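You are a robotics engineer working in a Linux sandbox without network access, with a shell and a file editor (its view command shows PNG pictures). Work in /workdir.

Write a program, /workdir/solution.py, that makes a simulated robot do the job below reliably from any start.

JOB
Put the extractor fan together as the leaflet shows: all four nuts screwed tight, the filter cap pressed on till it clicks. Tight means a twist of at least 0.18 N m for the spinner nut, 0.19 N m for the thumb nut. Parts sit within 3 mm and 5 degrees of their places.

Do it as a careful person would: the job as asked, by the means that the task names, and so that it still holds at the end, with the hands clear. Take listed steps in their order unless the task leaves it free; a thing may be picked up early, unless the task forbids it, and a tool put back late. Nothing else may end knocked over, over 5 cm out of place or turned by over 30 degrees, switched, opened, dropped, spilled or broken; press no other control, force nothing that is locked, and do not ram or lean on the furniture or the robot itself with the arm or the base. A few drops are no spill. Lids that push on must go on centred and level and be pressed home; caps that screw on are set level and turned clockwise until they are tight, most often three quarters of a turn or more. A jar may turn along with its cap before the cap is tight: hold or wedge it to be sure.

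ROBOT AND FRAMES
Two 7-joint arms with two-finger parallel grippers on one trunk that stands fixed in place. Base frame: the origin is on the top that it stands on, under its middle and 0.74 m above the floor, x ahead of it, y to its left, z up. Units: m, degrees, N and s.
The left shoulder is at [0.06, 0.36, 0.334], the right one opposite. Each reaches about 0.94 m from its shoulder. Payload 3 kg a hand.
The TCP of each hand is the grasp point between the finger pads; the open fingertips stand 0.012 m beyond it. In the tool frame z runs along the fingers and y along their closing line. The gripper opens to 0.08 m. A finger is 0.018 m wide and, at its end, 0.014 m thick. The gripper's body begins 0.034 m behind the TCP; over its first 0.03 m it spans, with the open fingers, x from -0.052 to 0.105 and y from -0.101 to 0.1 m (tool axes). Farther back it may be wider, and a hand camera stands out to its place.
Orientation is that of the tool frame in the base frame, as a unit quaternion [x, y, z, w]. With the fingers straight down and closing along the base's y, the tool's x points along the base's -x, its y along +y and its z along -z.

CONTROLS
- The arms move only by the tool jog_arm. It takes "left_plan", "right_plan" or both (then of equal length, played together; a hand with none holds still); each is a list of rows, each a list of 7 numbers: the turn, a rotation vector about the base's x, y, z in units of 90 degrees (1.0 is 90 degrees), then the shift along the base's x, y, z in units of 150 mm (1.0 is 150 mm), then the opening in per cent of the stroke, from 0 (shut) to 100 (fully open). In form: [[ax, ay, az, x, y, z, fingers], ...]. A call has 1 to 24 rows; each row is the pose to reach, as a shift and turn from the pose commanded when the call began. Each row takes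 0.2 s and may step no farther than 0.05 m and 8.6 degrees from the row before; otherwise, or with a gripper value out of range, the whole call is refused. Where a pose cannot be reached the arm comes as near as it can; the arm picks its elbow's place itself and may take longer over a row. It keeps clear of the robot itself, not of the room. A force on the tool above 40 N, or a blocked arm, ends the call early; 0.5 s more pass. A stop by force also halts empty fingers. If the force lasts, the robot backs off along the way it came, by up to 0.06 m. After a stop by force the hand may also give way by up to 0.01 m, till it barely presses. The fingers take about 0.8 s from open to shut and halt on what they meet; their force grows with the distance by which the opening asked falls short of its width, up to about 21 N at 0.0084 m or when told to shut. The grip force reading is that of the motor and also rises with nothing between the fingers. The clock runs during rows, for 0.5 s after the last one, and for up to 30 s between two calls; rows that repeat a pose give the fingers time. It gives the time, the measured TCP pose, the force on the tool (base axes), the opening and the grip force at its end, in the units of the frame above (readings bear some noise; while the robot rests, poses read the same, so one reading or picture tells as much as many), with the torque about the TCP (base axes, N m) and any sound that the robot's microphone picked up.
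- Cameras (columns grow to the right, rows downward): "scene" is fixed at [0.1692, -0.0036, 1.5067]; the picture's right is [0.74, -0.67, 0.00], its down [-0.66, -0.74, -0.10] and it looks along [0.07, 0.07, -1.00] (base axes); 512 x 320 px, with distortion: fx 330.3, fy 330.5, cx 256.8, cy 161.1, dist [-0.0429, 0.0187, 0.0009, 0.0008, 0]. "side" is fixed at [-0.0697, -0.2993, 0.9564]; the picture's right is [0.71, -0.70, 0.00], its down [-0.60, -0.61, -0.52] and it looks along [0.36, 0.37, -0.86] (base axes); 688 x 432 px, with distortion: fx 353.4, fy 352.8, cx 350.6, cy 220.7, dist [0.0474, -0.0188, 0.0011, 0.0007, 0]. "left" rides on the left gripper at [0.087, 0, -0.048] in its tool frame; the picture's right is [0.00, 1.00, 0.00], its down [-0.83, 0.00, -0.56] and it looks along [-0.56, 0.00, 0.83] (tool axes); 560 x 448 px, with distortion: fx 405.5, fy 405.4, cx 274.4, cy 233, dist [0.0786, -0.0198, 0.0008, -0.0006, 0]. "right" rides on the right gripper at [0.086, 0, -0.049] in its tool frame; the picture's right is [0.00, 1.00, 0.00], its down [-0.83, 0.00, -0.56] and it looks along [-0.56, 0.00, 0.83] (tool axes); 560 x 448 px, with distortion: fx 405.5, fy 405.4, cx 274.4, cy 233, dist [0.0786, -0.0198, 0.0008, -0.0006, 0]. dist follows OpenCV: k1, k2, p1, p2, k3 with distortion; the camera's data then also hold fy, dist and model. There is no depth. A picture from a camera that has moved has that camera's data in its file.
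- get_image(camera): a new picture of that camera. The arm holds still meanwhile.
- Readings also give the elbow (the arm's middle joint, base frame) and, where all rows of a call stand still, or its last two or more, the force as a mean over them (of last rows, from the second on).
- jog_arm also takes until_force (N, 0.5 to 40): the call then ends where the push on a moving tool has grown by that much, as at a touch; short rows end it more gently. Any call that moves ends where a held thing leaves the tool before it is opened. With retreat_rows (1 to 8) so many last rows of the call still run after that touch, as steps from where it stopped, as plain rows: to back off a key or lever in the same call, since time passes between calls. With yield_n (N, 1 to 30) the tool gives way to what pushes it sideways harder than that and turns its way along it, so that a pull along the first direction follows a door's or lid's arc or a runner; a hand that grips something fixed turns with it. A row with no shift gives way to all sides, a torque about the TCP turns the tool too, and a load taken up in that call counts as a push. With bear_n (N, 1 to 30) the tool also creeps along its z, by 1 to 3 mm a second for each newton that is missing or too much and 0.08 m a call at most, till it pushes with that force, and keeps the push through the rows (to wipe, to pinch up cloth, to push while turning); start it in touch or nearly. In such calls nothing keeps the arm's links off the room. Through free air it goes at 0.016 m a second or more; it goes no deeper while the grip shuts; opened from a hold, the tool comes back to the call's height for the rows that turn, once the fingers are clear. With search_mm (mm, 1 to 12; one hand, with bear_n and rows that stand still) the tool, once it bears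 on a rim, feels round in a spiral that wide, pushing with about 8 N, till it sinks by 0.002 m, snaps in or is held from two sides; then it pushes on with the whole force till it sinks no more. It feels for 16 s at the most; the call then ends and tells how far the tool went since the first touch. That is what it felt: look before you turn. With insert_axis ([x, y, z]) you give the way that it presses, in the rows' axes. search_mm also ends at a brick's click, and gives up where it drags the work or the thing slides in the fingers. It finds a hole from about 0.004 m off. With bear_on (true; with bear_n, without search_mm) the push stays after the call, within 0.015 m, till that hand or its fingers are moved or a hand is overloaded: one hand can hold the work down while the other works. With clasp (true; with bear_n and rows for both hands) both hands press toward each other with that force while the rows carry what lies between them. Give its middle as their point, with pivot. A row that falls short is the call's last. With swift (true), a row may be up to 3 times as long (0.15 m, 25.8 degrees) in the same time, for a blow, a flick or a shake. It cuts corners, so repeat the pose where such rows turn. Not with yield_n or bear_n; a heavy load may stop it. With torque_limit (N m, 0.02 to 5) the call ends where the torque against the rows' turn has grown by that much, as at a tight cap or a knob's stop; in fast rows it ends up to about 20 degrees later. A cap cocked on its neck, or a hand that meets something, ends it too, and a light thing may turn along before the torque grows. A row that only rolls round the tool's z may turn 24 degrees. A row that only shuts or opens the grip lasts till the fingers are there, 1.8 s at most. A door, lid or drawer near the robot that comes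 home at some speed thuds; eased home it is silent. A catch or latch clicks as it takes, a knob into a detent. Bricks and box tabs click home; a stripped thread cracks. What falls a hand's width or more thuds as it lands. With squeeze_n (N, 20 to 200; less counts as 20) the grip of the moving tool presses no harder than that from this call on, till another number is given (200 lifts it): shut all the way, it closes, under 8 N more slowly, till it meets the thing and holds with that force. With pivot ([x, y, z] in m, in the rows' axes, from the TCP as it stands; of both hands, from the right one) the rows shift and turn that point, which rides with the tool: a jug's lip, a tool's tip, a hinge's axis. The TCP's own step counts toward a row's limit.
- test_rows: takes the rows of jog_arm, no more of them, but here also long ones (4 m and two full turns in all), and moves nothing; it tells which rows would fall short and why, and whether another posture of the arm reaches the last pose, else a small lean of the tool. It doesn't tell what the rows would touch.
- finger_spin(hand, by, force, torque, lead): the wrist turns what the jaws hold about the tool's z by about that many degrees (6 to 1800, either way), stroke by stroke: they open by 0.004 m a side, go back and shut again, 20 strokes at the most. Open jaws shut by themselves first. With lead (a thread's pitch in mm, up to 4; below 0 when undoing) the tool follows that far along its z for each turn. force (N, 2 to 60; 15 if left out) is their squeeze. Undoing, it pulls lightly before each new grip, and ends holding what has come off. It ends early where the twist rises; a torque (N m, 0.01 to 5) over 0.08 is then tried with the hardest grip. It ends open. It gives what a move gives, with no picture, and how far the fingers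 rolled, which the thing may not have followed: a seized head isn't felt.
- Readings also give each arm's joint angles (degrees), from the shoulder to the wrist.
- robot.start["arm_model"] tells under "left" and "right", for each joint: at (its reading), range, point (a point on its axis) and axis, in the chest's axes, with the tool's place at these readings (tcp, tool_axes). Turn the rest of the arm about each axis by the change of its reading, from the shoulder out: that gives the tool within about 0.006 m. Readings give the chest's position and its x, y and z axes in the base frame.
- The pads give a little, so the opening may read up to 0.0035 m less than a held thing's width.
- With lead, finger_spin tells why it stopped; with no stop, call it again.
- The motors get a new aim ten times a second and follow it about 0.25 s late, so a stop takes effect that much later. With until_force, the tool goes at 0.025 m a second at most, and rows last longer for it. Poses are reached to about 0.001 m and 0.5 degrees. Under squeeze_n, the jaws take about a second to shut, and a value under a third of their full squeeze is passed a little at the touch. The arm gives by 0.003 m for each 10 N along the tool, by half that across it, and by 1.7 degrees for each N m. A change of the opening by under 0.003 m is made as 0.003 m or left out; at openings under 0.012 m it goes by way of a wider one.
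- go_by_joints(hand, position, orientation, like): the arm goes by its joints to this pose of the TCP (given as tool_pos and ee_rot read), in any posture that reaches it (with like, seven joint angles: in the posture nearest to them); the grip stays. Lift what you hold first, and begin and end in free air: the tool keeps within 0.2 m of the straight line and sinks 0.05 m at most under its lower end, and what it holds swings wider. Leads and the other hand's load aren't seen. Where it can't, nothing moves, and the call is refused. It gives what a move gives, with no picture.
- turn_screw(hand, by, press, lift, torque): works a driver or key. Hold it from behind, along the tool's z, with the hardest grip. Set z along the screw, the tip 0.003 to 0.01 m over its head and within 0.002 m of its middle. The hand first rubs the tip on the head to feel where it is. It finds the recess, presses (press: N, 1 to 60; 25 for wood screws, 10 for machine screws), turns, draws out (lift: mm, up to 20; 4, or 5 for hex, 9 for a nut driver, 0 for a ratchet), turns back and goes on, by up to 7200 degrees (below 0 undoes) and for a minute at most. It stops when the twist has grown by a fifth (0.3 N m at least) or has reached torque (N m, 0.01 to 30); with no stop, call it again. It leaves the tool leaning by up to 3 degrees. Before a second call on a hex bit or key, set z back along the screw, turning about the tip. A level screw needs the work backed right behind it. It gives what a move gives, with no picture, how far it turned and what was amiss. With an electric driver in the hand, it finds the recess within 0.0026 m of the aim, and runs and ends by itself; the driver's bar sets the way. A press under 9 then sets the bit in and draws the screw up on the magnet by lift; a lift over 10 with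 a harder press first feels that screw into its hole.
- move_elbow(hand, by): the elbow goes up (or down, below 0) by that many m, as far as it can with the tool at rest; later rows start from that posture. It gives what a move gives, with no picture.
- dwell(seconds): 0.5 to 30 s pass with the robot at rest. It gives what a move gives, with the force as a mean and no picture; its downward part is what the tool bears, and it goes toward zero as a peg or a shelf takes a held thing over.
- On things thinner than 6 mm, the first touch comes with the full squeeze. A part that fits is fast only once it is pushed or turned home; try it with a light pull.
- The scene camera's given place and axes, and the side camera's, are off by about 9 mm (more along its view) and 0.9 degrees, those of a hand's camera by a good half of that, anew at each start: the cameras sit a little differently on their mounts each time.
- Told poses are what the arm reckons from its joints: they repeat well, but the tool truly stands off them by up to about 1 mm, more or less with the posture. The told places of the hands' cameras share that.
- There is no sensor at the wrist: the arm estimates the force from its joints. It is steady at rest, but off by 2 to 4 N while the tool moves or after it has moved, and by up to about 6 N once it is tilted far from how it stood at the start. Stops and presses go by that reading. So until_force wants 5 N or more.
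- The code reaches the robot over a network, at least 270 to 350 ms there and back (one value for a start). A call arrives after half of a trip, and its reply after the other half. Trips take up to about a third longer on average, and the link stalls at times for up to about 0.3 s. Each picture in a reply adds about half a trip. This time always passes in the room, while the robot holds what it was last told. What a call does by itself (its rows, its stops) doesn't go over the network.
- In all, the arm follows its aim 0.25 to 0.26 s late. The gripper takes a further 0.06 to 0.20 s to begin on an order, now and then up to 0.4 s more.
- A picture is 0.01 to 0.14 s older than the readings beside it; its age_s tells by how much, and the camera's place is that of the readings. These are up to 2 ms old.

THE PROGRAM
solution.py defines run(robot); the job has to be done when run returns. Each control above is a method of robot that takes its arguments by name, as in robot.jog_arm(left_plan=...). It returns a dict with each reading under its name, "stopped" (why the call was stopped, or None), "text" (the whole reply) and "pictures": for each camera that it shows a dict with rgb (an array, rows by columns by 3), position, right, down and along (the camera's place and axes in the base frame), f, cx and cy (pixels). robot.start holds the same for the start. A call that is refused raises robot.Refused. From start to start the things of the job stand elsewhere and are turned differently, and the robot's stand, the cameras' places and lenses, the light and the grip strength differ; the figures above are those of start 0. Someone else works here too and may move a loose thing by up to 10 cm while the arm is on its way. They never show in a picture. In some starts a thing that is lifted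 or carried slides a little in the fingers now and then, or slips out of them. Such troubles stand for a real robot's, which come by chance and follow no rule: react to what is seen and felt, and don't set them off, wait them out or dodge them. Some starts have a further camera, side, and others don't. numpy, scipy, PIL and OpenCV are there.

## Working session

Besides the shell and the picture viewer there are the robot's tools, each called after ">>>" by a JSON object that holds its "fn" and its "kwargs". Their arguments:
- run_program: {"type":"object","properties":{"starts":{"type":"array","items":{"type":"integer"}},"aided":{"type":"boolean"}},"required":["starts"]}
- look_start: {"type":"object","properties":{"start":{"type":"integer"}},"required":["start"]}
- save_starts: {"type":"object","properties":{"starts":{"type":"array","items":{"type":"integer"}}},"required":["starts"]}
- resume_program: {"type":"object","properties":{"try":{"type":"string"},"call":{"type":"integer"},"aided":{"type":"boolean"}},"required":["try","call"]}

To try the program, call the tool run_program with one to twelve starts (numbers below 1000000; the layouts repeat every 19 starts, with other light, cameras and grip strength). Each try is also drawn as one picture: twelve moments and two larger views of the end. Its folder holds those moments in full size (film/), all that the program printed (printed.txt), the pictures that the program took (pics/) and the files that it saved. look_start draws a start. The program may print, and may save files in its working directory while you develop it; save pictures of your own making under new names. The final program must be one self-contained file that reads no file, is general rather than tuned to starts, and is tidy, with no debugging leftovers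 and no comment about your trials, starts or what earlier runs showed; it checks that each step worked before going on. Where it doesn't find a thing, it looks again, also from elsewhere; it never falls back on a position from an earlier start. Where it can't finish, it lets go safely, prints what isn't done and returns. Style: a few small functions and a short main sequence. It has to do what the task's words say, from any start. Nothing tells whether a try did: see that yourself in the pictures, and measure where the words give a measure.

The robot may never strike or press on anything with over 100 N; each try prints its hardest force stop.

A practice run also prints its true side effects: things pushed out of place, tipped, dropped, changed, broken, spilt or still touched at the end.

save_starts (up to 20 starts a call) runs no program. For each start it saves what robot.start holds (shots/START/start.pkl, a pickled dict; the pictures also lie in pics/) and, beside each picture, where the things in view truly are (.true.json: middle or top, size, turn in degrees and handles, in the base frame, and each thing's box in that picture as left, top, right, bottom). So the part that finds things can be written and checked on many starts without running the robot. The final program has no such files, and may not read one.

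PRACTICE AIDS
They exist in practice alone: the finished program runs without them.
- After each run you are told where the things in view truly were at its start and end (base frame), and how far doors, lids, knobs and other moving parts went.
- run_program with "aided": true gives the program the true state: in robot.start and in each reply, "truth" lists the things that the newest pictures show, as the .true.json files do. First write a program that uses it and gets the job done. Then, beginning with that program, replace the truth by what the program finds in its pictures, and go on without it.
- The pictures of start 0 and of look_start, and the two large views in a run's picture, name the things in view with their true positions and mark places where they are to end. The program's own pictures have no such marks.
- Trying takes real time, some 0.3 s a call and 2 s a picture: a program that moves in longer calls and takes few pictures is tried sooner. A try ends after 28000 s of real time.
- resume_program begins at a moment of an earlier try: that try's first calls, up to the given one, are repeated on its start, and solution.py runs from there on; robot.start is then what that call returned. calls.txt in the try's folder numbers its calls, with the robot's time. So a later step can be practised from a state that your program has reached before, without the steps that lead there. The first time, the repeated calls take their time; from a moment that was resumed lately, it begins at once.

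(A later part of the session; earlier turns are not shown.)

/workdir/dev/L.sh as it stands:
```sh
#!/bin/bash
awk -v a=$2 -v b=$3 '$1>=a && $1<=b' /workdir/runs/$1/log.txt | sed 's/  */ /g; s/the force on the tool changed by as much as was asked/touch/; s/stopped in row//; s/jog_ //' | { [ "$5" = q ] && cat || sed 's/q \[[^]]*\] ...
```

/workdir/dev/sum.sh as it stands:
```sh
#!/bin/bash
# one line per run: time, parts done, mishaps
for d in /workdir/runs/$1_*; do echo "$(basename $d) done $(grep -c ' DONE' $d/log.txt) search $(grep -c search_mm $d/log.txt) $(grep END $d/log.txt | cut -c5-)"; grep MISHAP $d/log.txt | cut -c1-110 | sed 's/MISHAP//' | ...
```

>>> {"fn": "run_program", "kwargs": {"starts": [65,67,78,81,74,75], "aided": true}}

```text
start 65: the program ran to its end; ended at 702 s after 306 calls; force stops 1, the hardest at 40 N; side effects: none; picture: runs/027_start65/film.png
truly, at the start (base frame, m): fan housing middle [0.361, 0.308, 0.042], turned -94.0 degrees; impeller middle [0.147, 0.095, 0.013], turned -174.0 degrees; rubber sleeve middle [0.461, 0.621, 0.01], turned -90.0 degrees; rubber sleeve middle [0.505, 0.644, 0.01], turned 45.0 degrees; rubber sleeve middle [0.421, 0.451, 0.01], turned -17.0 degrees; fan grille middle [0.11, 0.639, 0.015], turned 151.0 degrees; grease filter middle [0.188, -0.116, 0.009], turned 99.0 degrees; spinner nut middle [0.181, 0.28, 0.01], turned 48.0 degrees; thumb nut middle [0.342, 0.02, 0.008], turned 91.0 degrees; thumb nut middle [0.345, 0.144, 0.008], turned -113.0 degrees; thumb nut middle [0.467, 0.045, 0.008], turned -109.0 degrees; filter cap middle [0.384, 0.637, 0.009], turned -97.0 degrees; leaflet middle [0.614, 0.246, 0.133], turned -90.0 degrees
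truly, at the end (base frame, m): fan housing middle [0.368, -0.019, 0.042], turned -114.0 degrees; impeller middle [0.147, 0.095, 0.013], turned -174.0 degrees; rubber sleeve middle [0.296, -0.07, 0.056], turned 171.0 degrees; rubber sleeve middle [0.359, 0.068, 0.056], turned -75.0 degrees; rubber sleeve middle [0.449, -0.055, 0.056], turned -75.0 degrees; fan grille middle [0.11, 0.639, 0.015], turned 151.0 degrees; grease filter middle [0.188, -0.116, 0.009], turned 99.0 degrees; spinner nut middle [0.368, -0.019, 0.078], turned -26.0 degrees; thumb nut middle [0.278, 0.116, 0.008], turned 90.0 degrees; thumb nut middle [0.345, 0.144, 0.008], turned -113.0 degrees; thumb nut middle [0.432, 0.149, 0.008], turned -108.0 degrees; filter cap middle [0.384, 0.637, 0.009], turned -97.0 degrees; amber soap bottle middle [0.36, -0.45, 0.052], turned -94.0 degrees; leaflet middle [0.624, -0.345, 0.133], turned -90.0 degrees
Mishap: the spinner nut is not where it was
The fan is put together.

start 67: the program ran to its end; ended at 565 s after 250 calls; force stops 0; side effects: none; picture: runs/027_start67/film.png
truly, at the start (base frame, m): fan housing middle [0.261, 0.313, 0.042], turned -74.0 degrees; impeller middle [0.218, 0.041, 0.013], turned 79.0 degrees; rubber sleeve middle [0.389, 0.12, 0.01], turned 162.0 degrees; rubber sleeve middle [0.244, 0.15, 0.01], turned -68.0 degrees; rubber sleeve middle [0.408, 0.321, 0.01], turned -177.0 degrees; fan grille middle [0.5, 0.636, 0.015], turned -122.0 degrees; grease filter middle [0.098, -0.159, 0.009], turned -75.0 degrees; spinner nut middle [0.487, -0.004, 0.01], turned -21.0 degrees; thumb nut middle [0.451, 0.196, 0.008], turned 28.0 degrees; thumb nut middle [0.368, 0.021, 0.008], turned 158.0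 degrees; thumb nut middle [0.275, -0.253, 0.008], turned 175.0 degrees; filter cap middle [0.466, 0.336, 0.009], turned -82.0 degrees; leaflet middle [0.619, 0.182, 0.133], turned -89.0 degrees
truly, at the end (base frame, m): fan housing middle [0.429, -0.133, 0.042], turned -179.0 degrees; impeller middle [0.218, 0.041, 0.013], turned 79.0 degrees; rubber sleeve middle [0.353, -0.09, 0.056], turned 152.0 degrees; rubber sleeve middle [0.504, -0.088, 0.056], turned -94.0 degrees; rubber sleeve middle [0.429, -0.221, 0.056], turned -104.0 degrees; fan grille middle [0.5, 0.636, 0.015], turned -122.0 degrees; grease filter middle [0.098, -0.159, 0.009], turned -75.0 degrees; spinner nut middle [0.429, -0.133, 0.078], turned 71.0 degrees; thumb nut middle [0.451, 0.196, 0.008], turned 28.0 degrees; thumb nut middle [0.368, 0.021, 0.008], turned 158.0 degrees; thumb nut middle [0.252, -0.181, 0.008], turned -164.0 degrees; filter cap middle [0.466, 0.336, 0.009], turned -82.0 degrees; leaflet middle [0.624, -0.445, 0.133], turned -90.0 degrees
The fan is put together.

start 78: the program ran to its end; ended at 1103 s after 449 calls; force stops 1, the hardest at 40 N; side effects: none; picture: runs/027_start78/film.png
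truly, at the start (base frame, m): fan housing middle [0.27, 0.273, 0.042], turned -179.0 degrees; impeller middle [0.135, 0.026, 0.013], turned 179.0 degrees; rubber sleeve middle [0.356, 0.579, 0.01], turned 139.0 degrees; rubber sleeve middle [0.497, 0.381, 0.01], turned -120.0 degrees; rubber sleeve middle [0.449, 0.368, 0.01], turned 90.0 degrees; fan grille middle [0.121, 0.539, 0.015], turned -60.0 degrees; grease filter middle [0.292, -0.198, 0.009], turned 145.0 degrees; spinner nut middle [0.429, 0.192, 0.01], turned 179.0 degrees; thumb nut middle [0.322, 0.133, 0.008], turned 111.0 degrees; thumb nut middle [0.538, -0.179, 0.008], turned -3.0 degrees; thumb nut middle [0.407, 0.142, 0.008], turned -174.0 degrees; filter cap middle [0.319, 0.432, 0.009], turned -7.0 degrees; leaflet middle [0.627, 0.24, 0.133], turned -89.0 degrees
truly, at the end (base frame, m): fan housing middle [0.38, -0.021, 0.042], turned 122.0 degrees; impeller middle [0.135, 0.026, 0.013], turned 179.0 degrees; rubber sleeve middle [0.356, 0.579, 0.01], turned 139.0 degrees; rubber sleeve middle [0.399, 0.485, 0.009], turned -71.0 degrees; rubber sleeve middle [0.449, 0.368, 0.01], turned 90.0 degrees; fan grille middle [0.121, 0.539, 0.015], turned -60.0 degrees; grease filter middle [0.292, -0.198, 0.009], turned 145.0 degrees; spinner nut middle [0.374, -0.036, 0.043], turned -6.0 degrees; thumb nut middle [0.322, 0.133, 0.008], turned 111.0 degrees; thumb nut middle [0.538, -0.179, 0.008], turned -3.0 degrees; thumb nut middle [0.407, 0.142, 0.008], turned -174.0 degrees; filter cap middle [0.319, 0.432, 0.009], turned -7.0 degrees; leaflet middle [0.624, -0.445, 0.133], turned -90.0 degrees
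Mishap: the spinner nut is not where it was
Mishap: the spinner nut slipped out of the fingers
Mishap: the spinner nut slipped out of the fingers
Mishap: the spinner nut slipped out of the fingers
Mishap: the spinner nut is not where it was
Mishap: the spinner nut is not seen in its place
Mishap: the spinner nut is not where it was
Mishap: no spinner nut is in sight and in reach
Giving up. Not done: spinner nut, sleeve, sleeve, sleeve, impeller, grille, thumb nut, thumb nut, thumb nut, filter, cap

start 81: the program ran to its end; ended at 806 s after 360 calls; force stops 0; side effects: vent sleeve is still touched; picture: runs/027_start81/film.png
truly, at the start (base frame, m): fan housing middle [0.312, 0.417, 0.042], turned -87.0 degrees; impeller middle [0.173, 0.185, 0.013], turned 93.0 degrees; rubber sleeve middle [0.284, 0.174, 0.01], turned -16.0 degrees; rubber sleeve middle [0.525, 0.677, 0.01], turned -117.0 degrees; rubber sleeve middle [0.444, 0.358, 0.01], turned 45.0 degrees; fan grille middle [0.307, 0.657, 0.015], turned 152.0 degrees; grease filter middle [0.179, -0.042, 0.009], turned 72.0 degrees; spinner nut middle [0.496, -0.075, 0.01], turned 82.0 degrees; thumb nut middle [0.36, 0.09, 0.008], turned 12.0 degrees; thumb nut middle [0.463, -0.017, 0.008], turned 63.0 degrees; thumb nut middle [0.429, -0.141, 0.008], turned 54.0 degrees; filter cap middle [0.522, 0.588, 0.009], turned -115.0 degrees; leaflet middle [0.598, 0.282, 0.133], turned -88.0 degrees; pot brush middle [0.335, -0.255, 0.041], turned -180.0 degrees; pump spring middle [0.25, -0.22, 0.013], turned -180.0 degrees; leaflet middle [0.624, -0.345, 0.133], turned -90.0 degrees
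truly, at the end (base frame, m): fan housing middle [0.364, 0.013, 0.042], turned -167.0 degrees; impeller middle [0.173, 0.185, 0.013], turned 93.0 degrees; rubber sleeve middle [0.384, -0.072, 0.056], turned -67.0 degrees; rubber sleeve middle [0.525, 0.677, 0.01], turned -117.0 degrees; rubber sleeve middle [0.142, 0.063, 0.098], turned -136.0 degrees; fan grille middle [0.307, 0.657, 0.015], turned 152.0 degrees; grease filter middle [0.179, -0.042, 0.009], turned 72.0 degrees; spinner nut middle [0.364, 0.013, 0.078], turned 51.0 degrees; thumb nut middle [0.27, -0.124, 0.008], turned -14.0 degrees; thumb nut middle [0.372, 0.197, 0.008], turned 83.0 degrees; thumb nut middle [0.429, -0.141, 0.008], turned 54.0 degrees; filter cap middle [0.522, 0.588, 0.009], turned -115.0 degrees; pump spring middle [0.25, -0.22, 0.013], turned -180.0 degrees; brush cup middle [0.23, -0.29, 0.024], turned -180.0 degrees; pot brush middle [0.335, -0.255, 0.041], turned -180.0 degrees
Mishap: the thumb nut is not where it was
Mishap: the housing slipped out of the fingers
Mishap: the right arm did not get through: None
Mishap: the right arm did not get through: None
Mishap: the right arm did not get through: None
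Mishap: the right arm did not get through: None
Mishap: the right arm did not get through: None
Mishap: the right arm did not get through: None
Mishap: the right arm did not get through: None
Mishap: the right arm did not get through: None
Giving up. Not done: sleeve, sleeve, impeller, grille, thumb nut, thumb nut, thumb nut, filter, cap

start 74: the program ran to its end; ended at 714 s after 356 calls; force stops 2, the hardest at 40 N; side effects: none; picture: runs/027_start74/film.png
truly, at the start (base frame, m): fan housing middle [0.266, 0.453, 0.042], turned -68.0 degrees; impeller middle [0.338, 0.187, 0.013], turned 24.0 degrees; rubber sleeve middle [0.586, 0.616, 0.01], turned -84.0 degrees; rubber sleeve middle [0.43, 0.365, 0.01], turned 127.0 degrees; rubber sleeve middle [0.425, 0.431, 0.01], turned -66.0 degrees; fan grille middle [0.349, 0.727, 0.015], turned -168.0 degrees; grease filter middle [0.203, -0.043, 0.009], turned -140.0 degrees; spinner nut middle [0.468, 0.068, 0.01], turned -138.0 degrees; thumb nut middle [0.206, 0.226, 0.008], turned -171.0 degrees; thumb nut middle [0.378, -0.138, 0.008], turned -126.0 degrees; thumb nut middle [0.481, 0.0, 0.008], turned 178.0 degrees; filter cap middle [0.521, 0.596, 0.009], turned 15.0 degrees; leaflet middle [0.62, 0.296, 0.133], turned -93.0 degrees; leaflet middle [0.624, -0.345, 0.133], turned -90.0 degrees
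truly, at the end (base frame, m): fan housing middle [0.31, 0.002, 0.042], turned -168.0 degrees; impeller middle [0.338, 0.187, 0.013], turned 24.0 degrees; rubber sleeve middle [0.375, 0.061, 0.056], turned -125.0 degrees; rubber sleeve middle [0.329, -0.084, 0.056], turned 56.0 degrees; rubber sleeve middle [0.227, 0.029, 0.056], turned -134.0 degrees; fan grille middle [0.349, 0.727, 0.015], turned -168.0 degrees; grease filter middle [0.132, -0.11, 0.009], turned -101.0 degrees; spinner nut middle [0.566, -0.019, 0.01], turned -98.0 degrees; thumb nut middle [0.375, 0.061, 0.085], turned -139.0 degrees; thumb nut middle [0.329, -0.084, 0.085], turned 103.0 degrees; thumb nut middle [0.226, 0.028, 0.085], turned 178.0 degrees; filter cap middle [0.521, 0.596, 0.009], turned 15.0 degrees; amber soap bottle middle [0.36, -0.45, 0.052], turned -94.0 degrees; leaflet middle [0.625, -0.347, 0.133], turned -90.0 degrees
The fan is put together.

start 75: the program ran to its end; ended at 581 s after 452 calls; force stops 0; side effects: vent spinner is still touched; picture: runs/027_start75/film.png
truly, at the start (base frame, m): fan housing middle [0.261, 0.331, 0.042], turned 20.0 degrees; impeller middle [0.224, 0.0, 0.013], turned 173.0 degrees; rubber sleeve middle [0.222, 0.147, 0.01], turned 53.0 degrees; rubber sleeve middle [0.558, 0.523, 0.01], turned 61.0 degrees; rubber sleeve middle [0.428, 0.624, 0.01], turned 169.0 degrees; fan grille middle [0.206, 0.627, 0.015], turned 52.0 degrees; grease filter middle [0.281, -0.206, 0.009], turned 110.0 degrees; spinner nut middle [0.428, -0.174, 0.01], turned -120.0 degrees; thumb nut middle [0.273, 0.118, 0.008], turned -9.0 degrees; thumb nut middle [0.132, 0.135, 0.008], turned -171.0 degrees; thumb nut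 middle [0.338, -0.01, 0.008], turned 63.0 degrees; filter cap middle [0.451, 0.445, 0.009], turned -86.0 degrees; leaflet middle [0.624, -0.445, 0.133], turned -90.0 degrees; pot brush middle [0.335, -0.355, 0.041], turned -180.0 degrees
truly, at the end (base frame, m): fan housing middle [0.316, 0.001, 0.042], turned -58.0 degrees; impeller middle [0.414, -0.277, 0.013], turned 143.0 degrees; rubber sleeve middle [0.222, 0.147, 0.01], turned 53.0 degrees; rubber sleeve middle [0.551, 0.53, 0.009], turned -20.0 degrees; rubber sleeve middle [0.428, 0.624, 0.01], turned 169.0 degrees; fan grille middle [0.206, 0.627, 0.015], turned 52.0 degrees; grease filter middle [0.281, -0.206, 0.009], turned 110.0 degrees; spinner nut middle [0.11, -0.092, 0.434], turned -125.0 degrees; thumb nut middle [0.35, 0.177, 0.008], turned 1.0 degrees; thumb nut middle [0.132, 0.135, 0.008], turned -171.0 degrees; thumb nut middle [0.376, -0.148, 0.008], turned 63.0 degrees; filter cap middle [0.451, 0.445, 0.009], turned -86.0 degrees; leaflet middle [0.624, -0.445, 0.133], turned -90.0 degrees
Mishap: there is no room to put the spinner nut down
Mishap: there is no room to put the spinner nut down
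Mishap: there is no room to put the spinner nut down
Mishap: there is no room to put the spinner nut down
Mishap: there is no room to put the spinner nut down
Mishap: there is no room to put the spinner nut down
Mishap: there is no room to put the spinner nut down
Mishap: there is no room to put the spinner nut down
Giving up. Not done: spinner nut, sleeve, sleeve, sleeve, impeller, grille, thumb nut, thumb nut, thumb nut, filter, cap
```

```bash
cd /workdir; bash dev/sum.sh 027; grep -n "MISHAP" runs/027_start81/log.txt | head -4; grep -n "40 N\|above" runs/027_start*/log.txt | cut -c1-250
```

```text
027_start65 done 4 search 0   702.1 END real 1118 cpu 142
 161  384.0  the spinner nut is not where it was
027_start67 done 4 search 3   565.1 END real 984 cpu 118
 108  256.4  the spinner nut is not where it was
027_start74 done 6 search 2   713.9 END real 1183 cpu 125
 151  304.2  there is no room to put the thumb nut down
 173  340.1  the right arm did not get through: None
 187  368.4  the right arm did not get through: stopped in row 3 (right hand): the force on the tool pas
027_start75 done 0 search 0   572.6 END real 1092 cpu 112
 227  482.8  there is no room to put the spinner nut down
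 428  559.8  too many mishaps in one step
 452  572.6  there is no room to put the spinner nut down
027_start78 done 0 search 1  1103.1 END real 1711 cpu 317
 131  328.1  the spinner nut is not where it was
 170  425.8  the spinner nut slipped out of the fingers
 348  822.7  the spinner nut is not where it was
 393  944.6  the spinner nut is not seen in its place
 424 1029.9  the spinner nut is not where it was
 448 1096.2  no spinner nut is in sight and in reach
027_start81 done 2 search 1   806.1 END real 1230 cpu 179
  75  193.5  the thumb nut is not where it was
 133  334.7  the housing slipped out of the fingers
 167  427.1  no hand gets at the spinner nut
 179  452.9  the left arm did not get through: None
 352  797.0  the right arm did not get through: None
 359  805.0  too many mishaps in one step
56:  75  193.5 MISHAP the thumb nut is not where it was
107: 133  334.7 MISHAP the housing slipped out of the fingers
136: 167  427.1 MISHAP no hand gets at the spinner nut
149: 179  452.9 MISHAP the left arm did not get through: None
runs/027_start65/log.txt:263: 285  660.2    l jog_  [0.5416 0.6053 0.0148] w 0.0342 F [0.4, 0.7, 2.9] q [ -22   34   -2  126   70   15 -111] ['stopped in row 1 (left hand): the force on the tool passed its limit at 40 N (the readings are from after t
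runs/027_start74/log.txt:180: 187  368.4    r jog_  [ 0.4164 -0.1535  0.0361] w 0.0249 F [-1.3, 0.5, 1.2] q [ 23  46   4 103   4  94   6] ['stopped in row 3 (right hand): the force on the tool passed its limit at 40 N (the readings are from after the
runs/027_start74/log.txt:181: 187  368.4 MISHAP the right arm did not get through: stopped in row 3 (right hand): the force on the tool passed its limit at 40 N (the readings are from after the stop); the commanded pose is now the measured one
runs/027_start74/log.txt:205: 207  410.1    r jog_  [ 0.4985 -0.0606  0.0393] w 0.0249 F [-2.1, -0.4, -0.7] q [ 82  40 -37 127 -72  33 -30] ['stopped in row 3 (right hand): the force on the tool passed its limit at 40 N (the readings are from after t
runs/027_start74/log.txt:206: 207  410.1 MISHAP the right arm did not get through: stopped in row 3 (right hand): the force on the tool passed its limit at 40 N (the readings are from after the stop); the commanded pose is now the measured one
runs/027_start78/log.txt:335: 389  940.0    l jog_ {'until_force': 8} [ 0.3742 -0.0364  0.0477] w 0.0269 F [-1.1, 0.4, -1.1] q [ 27  27  21 135 -27  21 -29] ['stopped in row 4 (left hand): the force on the tool passed its limit at 40 N (the readings 
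```

```bash
cd /workdir; bash dev/L.sh 027_start81 290 360 230 q
```

```text
 290 709.9 . r [0.1684 0.0641 0.1189] w 0.0351 F [-0.1, 0.8, 1.4] q [ 29 8 44 149 -13 25 -44] 
 291 709.9 LOC sleeve [ 0.1742 0.0693 0.0089 -1.3603 -0.7854 -1.2149] sup 0.71 n 111 err [-6.8 -9.7] dz -9.9 tilt 90
 292 709.9 PLAN sleeve ('right', array([ 0.45 , 74.735, 0.017, -24.342, -20. ]))
 293 715.3 . r [0.1783 0.0747 0.1169] w 0.0351 F [0.0, 0.5, 0.7] q [ 74 8 -6 151 -65 6 81] 
 294 715.3 LOC sleeve [ 0.1745 0.0695 0.0089 -1.3603 -0.7854 -1.2256] sup 0.85 n 124 err [-6.5 -9.5] dz -9.9 tilt 90
 295 717.2 . r [0.179 0.075 0.0568] w 0.0351 F [1.0, 1.4, 2.8] q [ 78 21 -12 140 -100 1 117] 
 296 717.2 LOC sleeve [ 0.1746 0.0698 0.0089 -1.3603 -0.7854 -1.2223] sup 0.77 n 162 err [-6.4 -9.2] dz -9.9 tilt 90
 297 719.1 . r [0.1793 0.0742 0.0374] w 0.0351 F [-0.7, 1.3, 0.6] q [ 56 24 11 139 -106 10 119] 
 298 722.6 r {'until_force': 8} [0.1784 0.075 0.0166] w 0.0351 F [1.3, 0.5, 2.1] q [ 41 30 25 138 -110 17 119] 
 299 724.1 . r [0.1787 0.0751 0.017 ] w 0.014 F [0.0, 0.5, 2.5] q [ 41 30 25 138 -110 17 119] 
 300 725.5 . r [0.1785 0.0751 0.0419] w 0.014 F [1.6, 0.6, 0.3] q [ 40 25 25 140 -104 15 114] 
 301 725.5 PLAN sleeve ('right', array([ 0.446, 74.655, 0.022, -34.655, -20. ]))
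 302 728.2 . r [0.1832 0.0745 0.0414] w 0.014 F [-0.4, 1.5, 0.8] q [ 41 25 26 141 -98 18 118] 
 303 732.5 r {'until_force': 8} [0.183 0.0743 0.0163] w 0.014 F [1.0, 0.6, 3.4] q [ 20 38 46 140 -107 33 118] [' 16 (right hand): touch']
 304 734.0 . r [0.183 0.0743 0.0163] w 0.0351 F [0.9, 0.9, 2.3] q [ 20 38 46 140 -107 33 118] 
 305 735.3 . r [0.1836 0.0741 0.086 ] w 0.0351 F [0.3, 1.9, -0.5] q [ 13 24 54 145 -90 26 107] 
 306 739.4 . r go_b [0.1841 0.0741 0.0861] w 0.0351 F [0.6, 0.1, 0.3] q [119 19 -46 154 -29 -3 67] 
 307 739.4 PLAN sleeve ('right', array([ 0.446, 74.671, 0.019, 45.329, 0. ]))
 308 743.8 . r [0.1774 0.0694 0.119 ] w 0.0351 F [1.3, 0.0, 0.0] q [ 34 9 39 148 -13 26 -36] 
 309 743.8 LOC sleeve [ 0.1777 0.0685 0.0089 -1.5173 -0.4066 -1.1319] sup 0.67 n 111 err [-8.3 -8.5] dz -9.9 tilt 90
 310 743.8 PLAN sleeve ('right', array([ 0.451, 73.437, 0.014, 56.71 , 0. ]))
 311 747.4 . r [0.1886 0.0734 0.1143] w 0.0351 F [-0.1, -0.3, 0.8] q [ 32 11 39 146 -16 26 -45] 
 312 747.4 LOC sleeve [ 0.1772 0.0685 0.0089 -1.5173 -0.4066 -1.1362] sup 0.71 n 84 err [-8.8 -8.5] dz -9.9 tilt 90
 313 749.4 . r [0.1883 0.0725 0.0537] w 0.0351 F [1.1, 0.1, 1.6] q [ 40 22 28 144 -32 20 -34] 
 314 749.4 LOC sleeve [ 0.1774 0.0685 0.0089 -1.5173 -0.4066 -1.1362] sup 0.71 n 117 err [-8.6 -8.5] dz -9.9 tilt 90
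 315 751.1 . r [0.1883 0.0721 0.0337] w 0.0351 F [0.9, -1.5, 1.4] q [ 43 25 24 143 -36 17 -31] 
 316 754.6 r {'until_force': 8} [0.1882 0.0722 0.0136] w 0.0351 F [0.2, 0.7, 2.2] q [ 46 28 20 141 -39 15 -28] 
 317 755.9 . r [0.1881 0.0722 0.0137] w 0.0172 F [-0.3, 0.3, 1.8] q [ 46 28 20 141 -39 15 -28] 
 318 757.4 . r [0.1883 0.0727 0.0396] w 0.0168 F [0.8, 0.0, -0.7] q [ 42 24 25 143 -35 18 -31] 
 319 757.4 PLAN sleeve ('right', array([ 0.443, 72.954, 0.019, 47.046, 0. ]))
 320 760.0 . r [0.1919 0.0604 0.0408] w 0.0168 F [0.0, 0.4, 2.8] q [ 43 23 23 145 -33 16 -24] 
 321 764.1 r {'until_force': 8} [0.1919 0.0605 0.0142] w 0.0168 F [-1.0, -0.6, 2.5] q [ 48 27 18 143 -38 14 -20] 
 322 765.4 . r [0.192 0.0605 0.0143] w 0.0347 F [-1.2, -0.7, 2.8] q [ 48 27 18 143 -38 14 -20] 
 323 766.7 . r [0.1917 0.0606 0.0845] w 0.0347 F [0.5, -0.3, 1.1] q [ 36 15 33 148 -23 21 -31] 
 324 768.8 . r go_b [0.1916 0.0604 0.0848] w 0.0347 F [1.1, -0.2, 0.5] q [ 71 12 2 149 -1 19 -47] 
 325 768.8 PLAN sleeve ('right', array([ 0.443, 72.973, 0.019, 47.027, 0. ]))
 326 771.3 . r [0.1904 0.0643 0.1189] w 0.0347 F [-1.2, -0.6, -0.7] q [ 71 7 2 148 -1 25 -46] 
 327 771.3 LOC sleeve [ 0.1784 0.0609 0.0089 -1.5173 -0.4066 -1.3469] sup 0.69 n 79 err [-9.6 -6.1] dz -9.9 tilt 90
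 328 771.3 PLAN sleeve ('right', array([ 0.448, 72.91 , 0.014, 134.921, 0. ]))
 329 776.6 . r [0.1912 0.0677 0.1138] w 0.0347 F [0.7, 0.0, 1.2] q [ 59 8 14 148 -4 25 -132] 
 330 776.6 LOC sleeve [ 0.179 0.061 0.0089 -1.5173 -0.4066 -1.3493] sup 0.84 n 119 err [-9. -6.] dz -9.9 tilt 90
 331 778.5 . r [0.1919 0.0685 0.054 ] w 0.0347 F [0.0, -0.1, 2.6] q [ 63 18 8 146 -9 16 -128] 
 332 778.5 LOC sleeve [ 0.179 0.061 0.0089 -1.5173 -0.4066 -1.3517] sup 0.83 n 169 err [-9. -6.] dz -9.9 tilt 90
 333 780.3 . r [0.1924 0.0674 0.0337] w 0.0347 F [-0.9, -0.3, 0.7] q [ 64 22 7 145 -11 13 -127] 
 334 783.6 r {'until_force': 8} [0.1919 0.0679 0.0146] w 0.0347 F [1.5, -0.4, 2.6] q [ 65 26 5 144 -12 11 -126] 
 335 785.0 . r [0.192 0.0678 0.0147] w 0.014 F [1.7, -0.2, 2.5] q [ 65 26 5 144 -12 11 -126] 
 336 786.4 . r [0.1928 0.068 0.0391] w 0.014 F [0.0, 0.1, -0.9] q [ 63 21 8 145 -11 14 -127] 
 337 786.4 test: right hand would fall short: row 4, 5, 6 (row 4: the arm would meet the other arm; short by 0.011 m and 16.0 degrees; another posture of the arm reaches the last pose)
 338 786.4 test: right hand would fall short: row 4, 5, 6 (row 4: the arm would meet the other arm; short by 0.013 m and 20.0 degrees; another posture of the arm reaches the last pose)
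 339 786.4 test: right hand would fall short: row 4, 5, 6 (row 4: the arm would meet the other arm; short by 0.013 m and 22.0 degrees; another posture of the arm reaches the last pose)
 340 786.4 test: right hand would fall short: row 3, 4 (row 3: the arm would meet the robot's body; short by 0.015 m and 10.0 degrees; no clear posture reaches the last pose from here; it does with the tool turned by 
 341 786.4 test: right hand would fall short: row 3 (row 3: the arm would meet the robot's body; short by 0.014 m and 0.0 degrees; no clear posture reaches the last pose from here; it does with the tool turned by [10.
 341 786.4 PLAN sleeve None
 342 786.4 test: right hand would fall short: row 4, 5, 6 (row 4: the arm would meet the other arm; short by 0.018 m and 26.0 degrees; another posture of the arm reaches the last pose)
 343 786.4 test: right hand would fall short: row 4, 5, 6 (row 4: the arm would meet the other arm; short by 0.017 m and 23.0 degrees; another posture of the arm reaches the last pose)
 344 786.4 test: right hand would fall short: row 4, 5, 6, 7 (row 4: the arm would meet the other arm; short by 0.006 m and 10.0 degrees; another posture of the arm reaches the last pose)
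 345 786.4 test: right hand would fall short: row 4, 5, 6 (row 4: the arm would meet the other arm; short by 0.015 m and 19.0 degrees; no clear posture reaches the last pose from here; it does with the tool turned by 
 346 786.4 test: right hand would fall short: row 4, 5, 6, 7 (row 4: the arm would meet the other arm; short by 0.006 m and 11.0 degrees; another posture of the arm reaches the last pose)
 346 786.4 PLAN sleeve None
 347 786.4 test: right hand would fall short: row 4, 5, 6 (row 4: the arm would meet the other arm; short by 0.016 m and 20.0 degrees; another posture of the arm reaches the last pose)
 348 786.4 test: right hand would fall short: row 4, 5, 6 (row 4: the arm would meet the other arm; short by 0.018 m and 23.0 degrees; another posture of the arm reaches the last pose)
 349 786.4 test: right hand would fall short: row 4, 5, 6, 7 (row 4: the arm would meet the other arm; short by 0.004 m and 6.0 degrees; another posture of the arm reaches the last pose)
 350 786.4 test: right hand would fall short: row 4, 5, 6, 7 (row 4: the arm would meet the other arm; short by 0.005 m and 8.0 degrees; another posture of the arm reaches the last pose)
 351 786.4 PLAN sleeve ('right', array([ 0.423, 82.674, 0.022, -42.674, 50. ]))
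 352 797.0 . r [0.1421 0.0633 0.1042] w 0.014 F [1.2, 0.6, 1.1] q [106 19 -23 131 -6 59 -22] 
 352 797.0 MISHAP the right arm did not get through: None
 353 798.2 . r [0.1422 0.0633 0.1041] w 0.014 F [1.4, 1.4, 1.4] q [106 19 -23 131 -6 59 -22] 
 353 798.2 MISHAP the right arm did not get through: None
 354 799.3 . r [0.1422 0.0633 0.1042] w 0.014 F [1.4, 1.3, 1.5] q [106 19 -23 131 -6 59 -22] 
 354 799.3 MISHAP the right arm did not get through: None
 355 800.5 . r [0.1422 0.0633 0.1042] w 0.014 F [1.5, 1.4, 1.4] q [106 19 -23 131 -6 59 -22] 
 355 800.5 MISHAP the right arm did not get through: None
 356 801.5 . r [0.1422 0.0633 0.1042] w 0.014 F [1.4, 1.2, 1.5] q [106 19 -23 131 -6 59 -22] 
 356 801.5 MISHAP the right arm did not get through: None
 357 802.6 . r [0.1422 0.0633 0.1042] w 0.014 F [1.6, 1.2, 1.5] q [106 19 -23 131 -6 59 -22] 
 357 802.6 MISHAP the right arm did not get through: None
 358 803.8 . r [0.1422 0.0633 0.1041] w 0.014 F [1.2, 1.3, 1.4] q [106 19 -23 131 -6 59 -22] 
 358 803.8 MISHAP the right arm did not get through: None
 359 805.0 . r [0.1422 0.0633 0.1042] w 0.014 F [1.4, 1.3, 1.5] q [106 19 -23 131 -6 59 -22] 
 359 805.0 MISHAP the right arm did not get through: None
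 359 805.0 MISHAP too many mishaps in one step
 360 806.1 . r [0.1422 0.0633 0.1042] w 0.014 F [1.3, 1.3, 1.3] q [106 19 -23 131 -6 59 -22] 
 360 806.1 MISHAP the right arm did not get through: None
 360 806.1 END real 1230 cpu 179
```

```bash
cd /workdir; bash dev/L.sh 027_start75 190 232 200 q
```

```text
 190 451.6 l {'until_force': 8} [ 0.1599 -0.098 0.0148] w 0.0448 F [-2.4, 1.1, -1.4] q [ 52 29 19 139 -35 16 -17] 
 191 453.0 . l [ 0.16 -0.098 0.0149] w 0.027 F [-2.4, 1.0, -1.0] q [ 52 29 19 139 -35 16 -17] 
 192 454.5 . l [ 0.1599 -0.0971 0.039 ] w 0.027 F [-1.1, 1.5, -2.1] q [ 50 25 23 140 -32 19 -19] 
 193 454.5 PLAN spinner nut ('left', array([ 0.459, -83.743, 0.018, 3.743, 0. ]))
 194 458.4 . l [ 0.1096 -0.0934 0.0405] w 0.027 F [-3.5, 1.0, -1.8] q [ 60 23 19 143 -27 16 23] 
 195 462.4 l {'until_force': 8} [ 0.1098 -0.0918 0.0147] w 0.027 F [-2.1, 1.4, -1.1] q [ 63 27 15 142 -30 14 26] 
 196 463.9 . l [ 0.1098 -0.0918 0.0147] w 0.0448 F [-2.4, 1.1, -1.6] q [ 63 27 15 142 -30 14 26] 
 197 465.1 . l [ 0.1093 -0.0917 0.0841] w 0.0448 F [-1.3, 1.5, -2.4] q [ 54 16 27 145 -19 22 18] 
 199 465.1 PLAN spinner nut ('left', array([ 0.458, -83.678, 0.018, -116.322, 0. ]))
 200 470.8 . l [ 0.1107 -0.0959 0.1184] w 0.0448 F [-1.9, 0.8, -1.6] q [ 27 15 53 144 -26 29 -98] 
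 201 470.8 LOC spinner nut [ 0.1082 -0.0915 0.0192 0.8086 -3.0177 2.2855] sup 0.63 n 122 err [-1.8 -0.5] dz -19.2 tilt 180
 202 473.6 . l [ 0.1119 -0.0931 0.0535] w 0.0448 F [-1.8, -0.2, -3.6] q [ 38 26 38 142 -43 23 -86] 
 203 473.6 LOC spinner nut [ 0.1072 -0.0911 0.0192 0.8086 -3.0177 2.287 ] sup 0.45 n 169 err [-2.8 -0.1] dz -19.2 tilt 180
 204 476.4 . l [ 0.1118 -0.0919 0.0342] w 0.0448 F [-2.7, 1.3, -2.7] q [ 42 29 34 140 -47 22 -82] 
 205 479.9 l {'until_force': 8} [ 0.1106 -0.0931 0.0143] w 0.0448 F [-2.0, 1.2, -0.9] q [ 46 32 29 139 -52 19 -79] 
 206 481.3 . l [ 0.1106 -0.0931 0.0144] w 0.027 F [-1.7, 0.4, -0.2] q [ 46 32 29 139 -52 19 -79] 
 207 482.8 . l [ 0.1113 -0.0922 0.0381] w 0.027 F [-3.1, 2.6, -1.7] q [ 40 28 35 141 -46 22 -84] 
 208 482.8 test: left hand would fall short: row 3, 4, 5, 6 (row 3: the arm would meet the other arm; short by 0.006 m and 9.0 degrees; no clear posture reaches the last pose from here; it does with t
 209 482.8 test: left hand would fall short: row 3, 4, 5, 6 (row 3: the arm would meet the other arm; short by 0.004 m and 6.0 degrees; no clear posture reaches the last pose from here; it does with t
 210 482.8 test: left hand would fall short: row 3, 4, 5, 6 (row 3: the arm would meet the other arm; short by 0.008 m and 13.0 degrees; another posture of the arm reaches the last pose)
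 211 482.8 test: left hand would fall short: row 3, 4, 5, 6 (row 3: the arm would meet the other arm; short by 0.009 m and 15.0 degrees; another posture of the arm reaches the last pose)
 212 482.8 test: left hand would fall short: row 2, 3 (row 2: the arm would meet the robot's body; short by 0.019 m and 12.0 degrees; no clear posture reaches the last pose from here; it does with the
 212 482.8 PLAN spinner nut None
 213 482.8 test: left hand would fall short: row 3, 4, 5, 6 (row 3: the arm would meet the other arm; short by 0.006 m and 9.0 degrees; no clear posture reaches the last pose from here; it does with t
 214 482.8 test: left hand would fall short: row 3, 4, 5, 6 (row 3: the arm would meet the other arm; short by 0.008 m and 13.0 degrees; another posture of the arm reaches the last pose)
 215 482.8 test: left hand would fall short: row 3, 4, 5, 6 (row 3: the arm would meet the other arm; short by 0.009 m and 16.0 degrees; another posture of the arm reaches the last pose)
 216 482.8 test: left hand would fall short: row 3, 4, 5, 6, 7 (row 3: the arm would meet the other arm; short by 0.002 m and 3.0 degrees; another posture of the arm reaches the last pose)
 217 482.8 test: left hand would fall short: row 4, 5, 6, 7, 8 (row 4: the arm would meet the other arm; short by 0.009 m and 22.0 degrees; another posture of the arm reaches the last pose)
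 217 482.8 PLAN spinner nut None
 218 482.8 test: left hand would fall short: row 4, 5 (row 4: the arm would meet the other arm; short by 0.027 m and 31.0 degrees; another posture of the arm reaches the last pose)
 219 482.8 test: left hand would fall short: row 4, 5 (row 4: the arm would meet the other arm; short by 0.022 m and 24.0 degrees; no clear posture reaches the last pose from here; it does with the to
 219 482.8 PLAN spinner nut None
 220 482.8 test: left hand would fall short: row 4 (row 4: the arm would meet the other arm; short by 0.026 m and 28.0 degrees; another posture of the arm reaches the last pose)
 221 482.8 test: left hand would fall short: row 4, 5 (row 4: the arm would meet the other arm; short by 0.021 m and 21.0 degrees; another posture of the arm reaches the last pose)
 222 482.8 test: left hand would fall short: row 4 (row 4: the arm would meet the other arm; short by 0.015 m and 14.0 degrees; another posture of the arm reaches the last pose)
 222 482.8 PLAN spinner nut None
 223 482.8 test: left hand would fall short: row 4, 5, 6 (row 4: the arm would meet the other arm; short by 0.016 m and 25.0 degrees; another posture of the arm reaches the last pose)
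 224 482.8 test: left hand would fall short: row 4, 5, 6 (row 4: the arm would meet the other arm; short by 0.018 m and 30.0 degrees; another posture of the arm reaches the last pose)
 225 482.8 test: left hand would fall short: row 4, 5, 6 (row 4: the arm would meet the other arm; short by 0.014 m and 19.0 degrees; no clear posture reaches the last pose from here; it does with the
 226 482.8 test: left hand would fall short: row 3, 4, 5, 6 (row 3: the arm would meet the other arm; short by 0.003 m and 5.0 degrees; another posture of the arm reaches the last pose)
 227 482.8 test: left hand would fall short: row 7, 8 (row 7: joint 2, 7 at its end (1 is at the shoulder); short by 0.002 m and 49.0 degrees; another posture of the arm reaches the last pose)
 227 482.8 PLAN spinner nut None
 227 482.8 MISHAP there is no room to put the spinner nut down
 228 491.6 . l [ 0.1111 -0.0925 0.088 ] w 0.027 F [-2.3, 0.7, -2.9] q [ 31 20 47 144 -34 26 -92] 
 229 491.6 test: left hand would fall short: row 3, 4, 5, 6 (row 3: the arm would meet the other arm; short by 0.005 m and 13.0 degrees; no clear posture reaches the last pose from here; it does with 
 230 491.6 test: left hand would fall short: row 3, 4, 5, 6 (row 3: the arm would meet the other arm; short by 0.004 m and 8.0 degrees; no clear posture reaches the last pose from here; it does with t
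 231 491.6 test: left hand would fall short: row 3, 4, 5, 6 (row 3: the arm would meet the other arm; short by 0.006 m and 17.0 degrees; another posture of the arm reaches the last pose)
 232 491.6 test: left hand would fall short: row 3, 4, 5, 6 (row 3: the arm would meet the other arm; short by 0.007 m and 21.0 degrees; another posture of the arm reaches the last pose)
```

```bash
cd /workdir; bash dev/L.sh 027_start65 274 292 200 q; grep -h "LOC thumb\|INDUCED" runs/027_start74/log.txt | cut -c1-150 | tail -22; python3 dev/slips.py 19 | tail -40
```

```text
 274 639.8 . l [0.5456 0.6036 0.1169] w 0.0351 F [2.6, 2.2, 0.1] q [ -5 45 -36 94 42 95 11] 
 275 639.8 LOC sleeve [ 0.5435 0.5974 0.0089 -1.3603 0.7854 0.1429] sup 0.61 n 95 err [ -4.5 -10.6] dz -9.9 tilt 90
 276 641.7 . l [0.5463 0.6037 0.0577] w 0.0351 F [3.1, 0.0, 0.3] q [ -8 52 -33 92 45 92 9] 
 277 641.7 LOC sleeve [ 0.5433 0.5976 0.0089 -1.3603 0.7854 0.142 ] sup 0.68 n 121 err [ -4.7 -10.4] dz -9.9 tilt 90
 278 643.4 . l [0.5451 0.6036 0.0361] w 0.0351 F [2.1, -0.8, -0.3] q [ -8 54 -32 92 45 90 9] 
 279 646.8 l {'until_force': 8} [0.5464 0.604 0.0168] w 0.0351 F [3.8, 0.7, 0.0] q [ -9 56 -31 91 46 89 8] 
 280 648.3 . l [0.5466 0.6041 0.0172] w 0.0155 F [3.2, 0.3, -0.2] q [ -9 56 -31 91 46 89 8] 
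 281 649.8 . l [0.5454 0.6032 0.0423] w 0.0155 F [2.1, -0.4, -0.5] q [ -7 53 -34 92 46 91 8] 
 282 649.8 PLAN sleeve ('left', array([ 0.544, 26.659, 0.022, -46.659, -20. ]))
 283 655.0 . l [0.5421 0.606 0.0408] w 0.0155 F [2.8, 1.7, 1.7] q [ -21 29 -3 129 64 17 -105] 
 284 659.1 l {'until_force': 8} [0.542 0.6054 0.0148] w 0.0155 F [2.5, 2.2, 4.4] q [ -22 34 -2 126 70 15 -111] 
 285 660.2 l [0.5416 0.6053 0.0148] w 0.0342 F [0.4, 0.7, 2.9] q [ -22 34 -2 126 70 15 -111] [' 1 (left hand): the force on the tool passed its limit at 40 N (the readings are from after the stop)']
 286 661.6 . l [0.5416 0.6056 0.0849] w 0.0347 F [2.0, 0.2, 1.7] q [-17 23 -8 132 58 20 -98] 
 287 661.6 PLAN sleeve ('left', array([ 0.544, 26.647, 0.019, -46.647, 0. ]))
 288 664.4 . l [0.5462 0.6037 0.1191] w 0.0347 F [2.3, 1.6, 0.3] q [ 4 22 -29 128 19 34 -59] 
 289 664.4 LOC sleeve [0.545 0.604 4.8819] sup 0.86 n 116 err [-1. 0.] dz 0.0 tilt 0
 290 666.3 . l [0.5457 0.6043 0.0595] w 0.0347 F [1.0, 1.0, 1.0] q [ -1 30 -23 127 25 28 -64] 
 291 666.3 LOC sleeve [0.5452 0.604 4.8819] sup 0.89 n 161 err [-0.8 -0. ] dz 0.0 tilt 0
 292 668.1 . l [0.5443 0.6042 0.0387] w 0.0347 F [2.3, 1.5, 0.3] q [ -3 32 -21 126 27 26 -66] 

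  72  191.2 LOC thumb nut [ 0.3782 -0.1381  0.    ] sup 0.50 n 175  err [ 0.2 -0.1] dz 0.0 tilt 0
  74  193.1 LOC thumb nut [ 0.378  -0.1391 -0.    ] sup 0.46 n 232  err [ 0.  -1.1] dz -0.0 tilt 0
 119  291.7 LOC thumb nut [0.2046 0.2269 0.    ] sup 0.58 n 186  err [-1.4  0.9] dz 0.0 tilt 0
 121  293.7 LOC thumb nut [ 0.2044  0.2276 -0.    ] sup 0.42 n 266  err [-1.6  1.6] dz -0.0 tilt 0
 178  350.9 LOC thumb nut [ 0.4153 -0.153  -0.    ] sup 0.66 n 186  err [-0.7  0. ] dz 0.0 tilt 0
 180  352.7 LOC thumb nut [ 0.4152 -0.1525 -0.    ] sup 0.54 n 260  err [-0.8  0.5] dz -0.0 tilt 0
 198  393.6 LOC thumb nut [0.4803 0.0003 0.    ] sup 0.66 n 187  err [-0.7  0.3] dz -0.0 tilt 0
 200  395.5 LOC thumb nut [ 0.4797  0.0007 -0.    ] sup 0.43 n 263  err [-1.3  0.7] dz -0.0 tilt 0
 303  623.0 LOC thumb nut [ 0.3948 -0.1611  0.    ] sup 0.48 n 176  err [ 0.8 -0.1] dz 0.0 tilt 0
 305  625.0 LOC thumb nut [ 0.3947 -0.1618 -0.    ] sup 0.51 n 234  err [ 0.7 -0.8] dz -0.0 tilt 0
 321  650.5 LOC thumb nut [ 0.5202 -0.0445  0.    ] sup 0.63 n 175  err [0.2 0.5] dz 0.0 tilt 0
 323  652.5 LOC thumb nut [ 0.5202 -0.0452 -0.    ] sup 0.55 n 232  err [ 0.2 -0.2] dz -0.0 tilt 0
 340  681.6 LOC thumb nut [0.0981 0.0438 0.    ] sup 0.61 n 176  err [ 0.1 -0.2] dz -0.0 tilt 0
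 342  683.4 LOC thumb nut [ 0.0974  0.0432 -0.    ] sup 0.55 n 235  err [-0.6 -0.8] dz -0.0 tilt 0
021_start52 filter t+5.5 dist 0.20 z 0.195 from fan 0.22 
021_start60 housing t+4.5 dist 0.20 z 0.089 from fan None stop
021_start60 thumb nut t+3.5 dist 0.12 z 0.133 from fan 0.22 stop
021_start60 cap t+5.2 dist 0.26 z 0.140 from fan 0.3 stop
022_start62 thumb nut t+7.5 dist 0.26 z 0.034 from fan None stop
022_start64 grille t+4.6 dist 0.15 z 0.051 from fan 0.53 stop
022_start66 cap t+4.2 dist 0.12 z 0.068 from fan 0.62 stop
022_start67 impeller t+5.0 dist 0.21 z 0.136 from fan 0.11 stop
022_start68 thumb nut t+1.9 dist 0.03 z 0.041 from fan None stop
022_start68 thumb nut t+2.7 dist 0.03 z 0.042 from fan None stop
022_start68 sleeve t+6.9 dist 0.39 z 0.143 from fan 0.46 stop
022_start69 sleeve t+4.2 dist 0.13 z 0.044 from fan 0.26 stop
022_start70 sleeve t+9.9 dist 0.57 z 0.082 from fan 0.18 stop
022_start71 sleeve t+4.9 dist 0.22 z 0.095 from fan 0.15 stop
023_start65 sleeve t+1.8 dist 0.03 z 0.048 from fan 0.23 stop
024_start66 thumb nut t+4.4 dist 0.16 z 0.041 from fan None stop
024_start69 grille t+1.9 dist 0.03 z 0.052 from fan 0.77 stop
024_start70 thumb nut t+1.4 dist 0.02 z 0.041 from fan None stop
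025_start65 sleeve t+9.8 dist 0.59 z 0.111 from fan 0.13 stop
025_start65 thumb nut t+4.2 dist 0.10 z 0.068 from fan 0.16 stop
025_start67 thumb nut t+4.0 dist 0.10 z 0.044 from fan None stop
025_start67 thumb nut t+3.2 dist 0.06 z 0.072 from fan 0.2 stop
025_start67 thumb nut t+4.7 dist 0.18 z 0.042 from fan 0.2 stop
025_start68 filter t+2.7 dist 0.03 z 0.046 from fan None stop
025_start68 thumb nut t+4.4 dist 0.14 z 0.057 from fan None stop
025_start68 impeller t+3.3 dist 0.08 z 0.111 from fan 0.2 stop
025_start71 impeller t+3.2 dist 0.06 z 0.077 from fan 0.23 stop
025_start72 housing t+3.3 dist 0.09 z 0.113 from fan None stop
025_start75 thumb nut t+4.1 dist 0.14 z 0.041 from fan None stop
025_start75 sleeve t+7.7 dist 0.46 z 0.084 from fan 0.15 stop
025_start75 thumb nut t+3.5 dist 0.07 z 0.071 from fan 0.2 stop
025_start76 cap t+4.3 dist 0.18 z 0.040 from fan 0.41 stop
025_start80 thumb nut t+2.7 dist 0.02 z 0.041 from fan None stop
025_start81 impeller t+3.9 dist 0.11 z 0.127 from fan 0.18 stop
026_start67 thumb nut t+4.1 dist 0.10 z 0.044 from fan None stop
026_start81 thumb nut t+6.1 dist 0.22 z 0.042 from fan None stop
027_start78 spinner nut t+1.7 dist 0.02 z 0.038 from fan 0.26 stop
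027_start78 spinner nut t+3.9 dist 0.08 z 0.065 from fan 0.22 stop
027_start81 housing t+1.8 dist 0.03 z 0.093 from fan None stop
69
```

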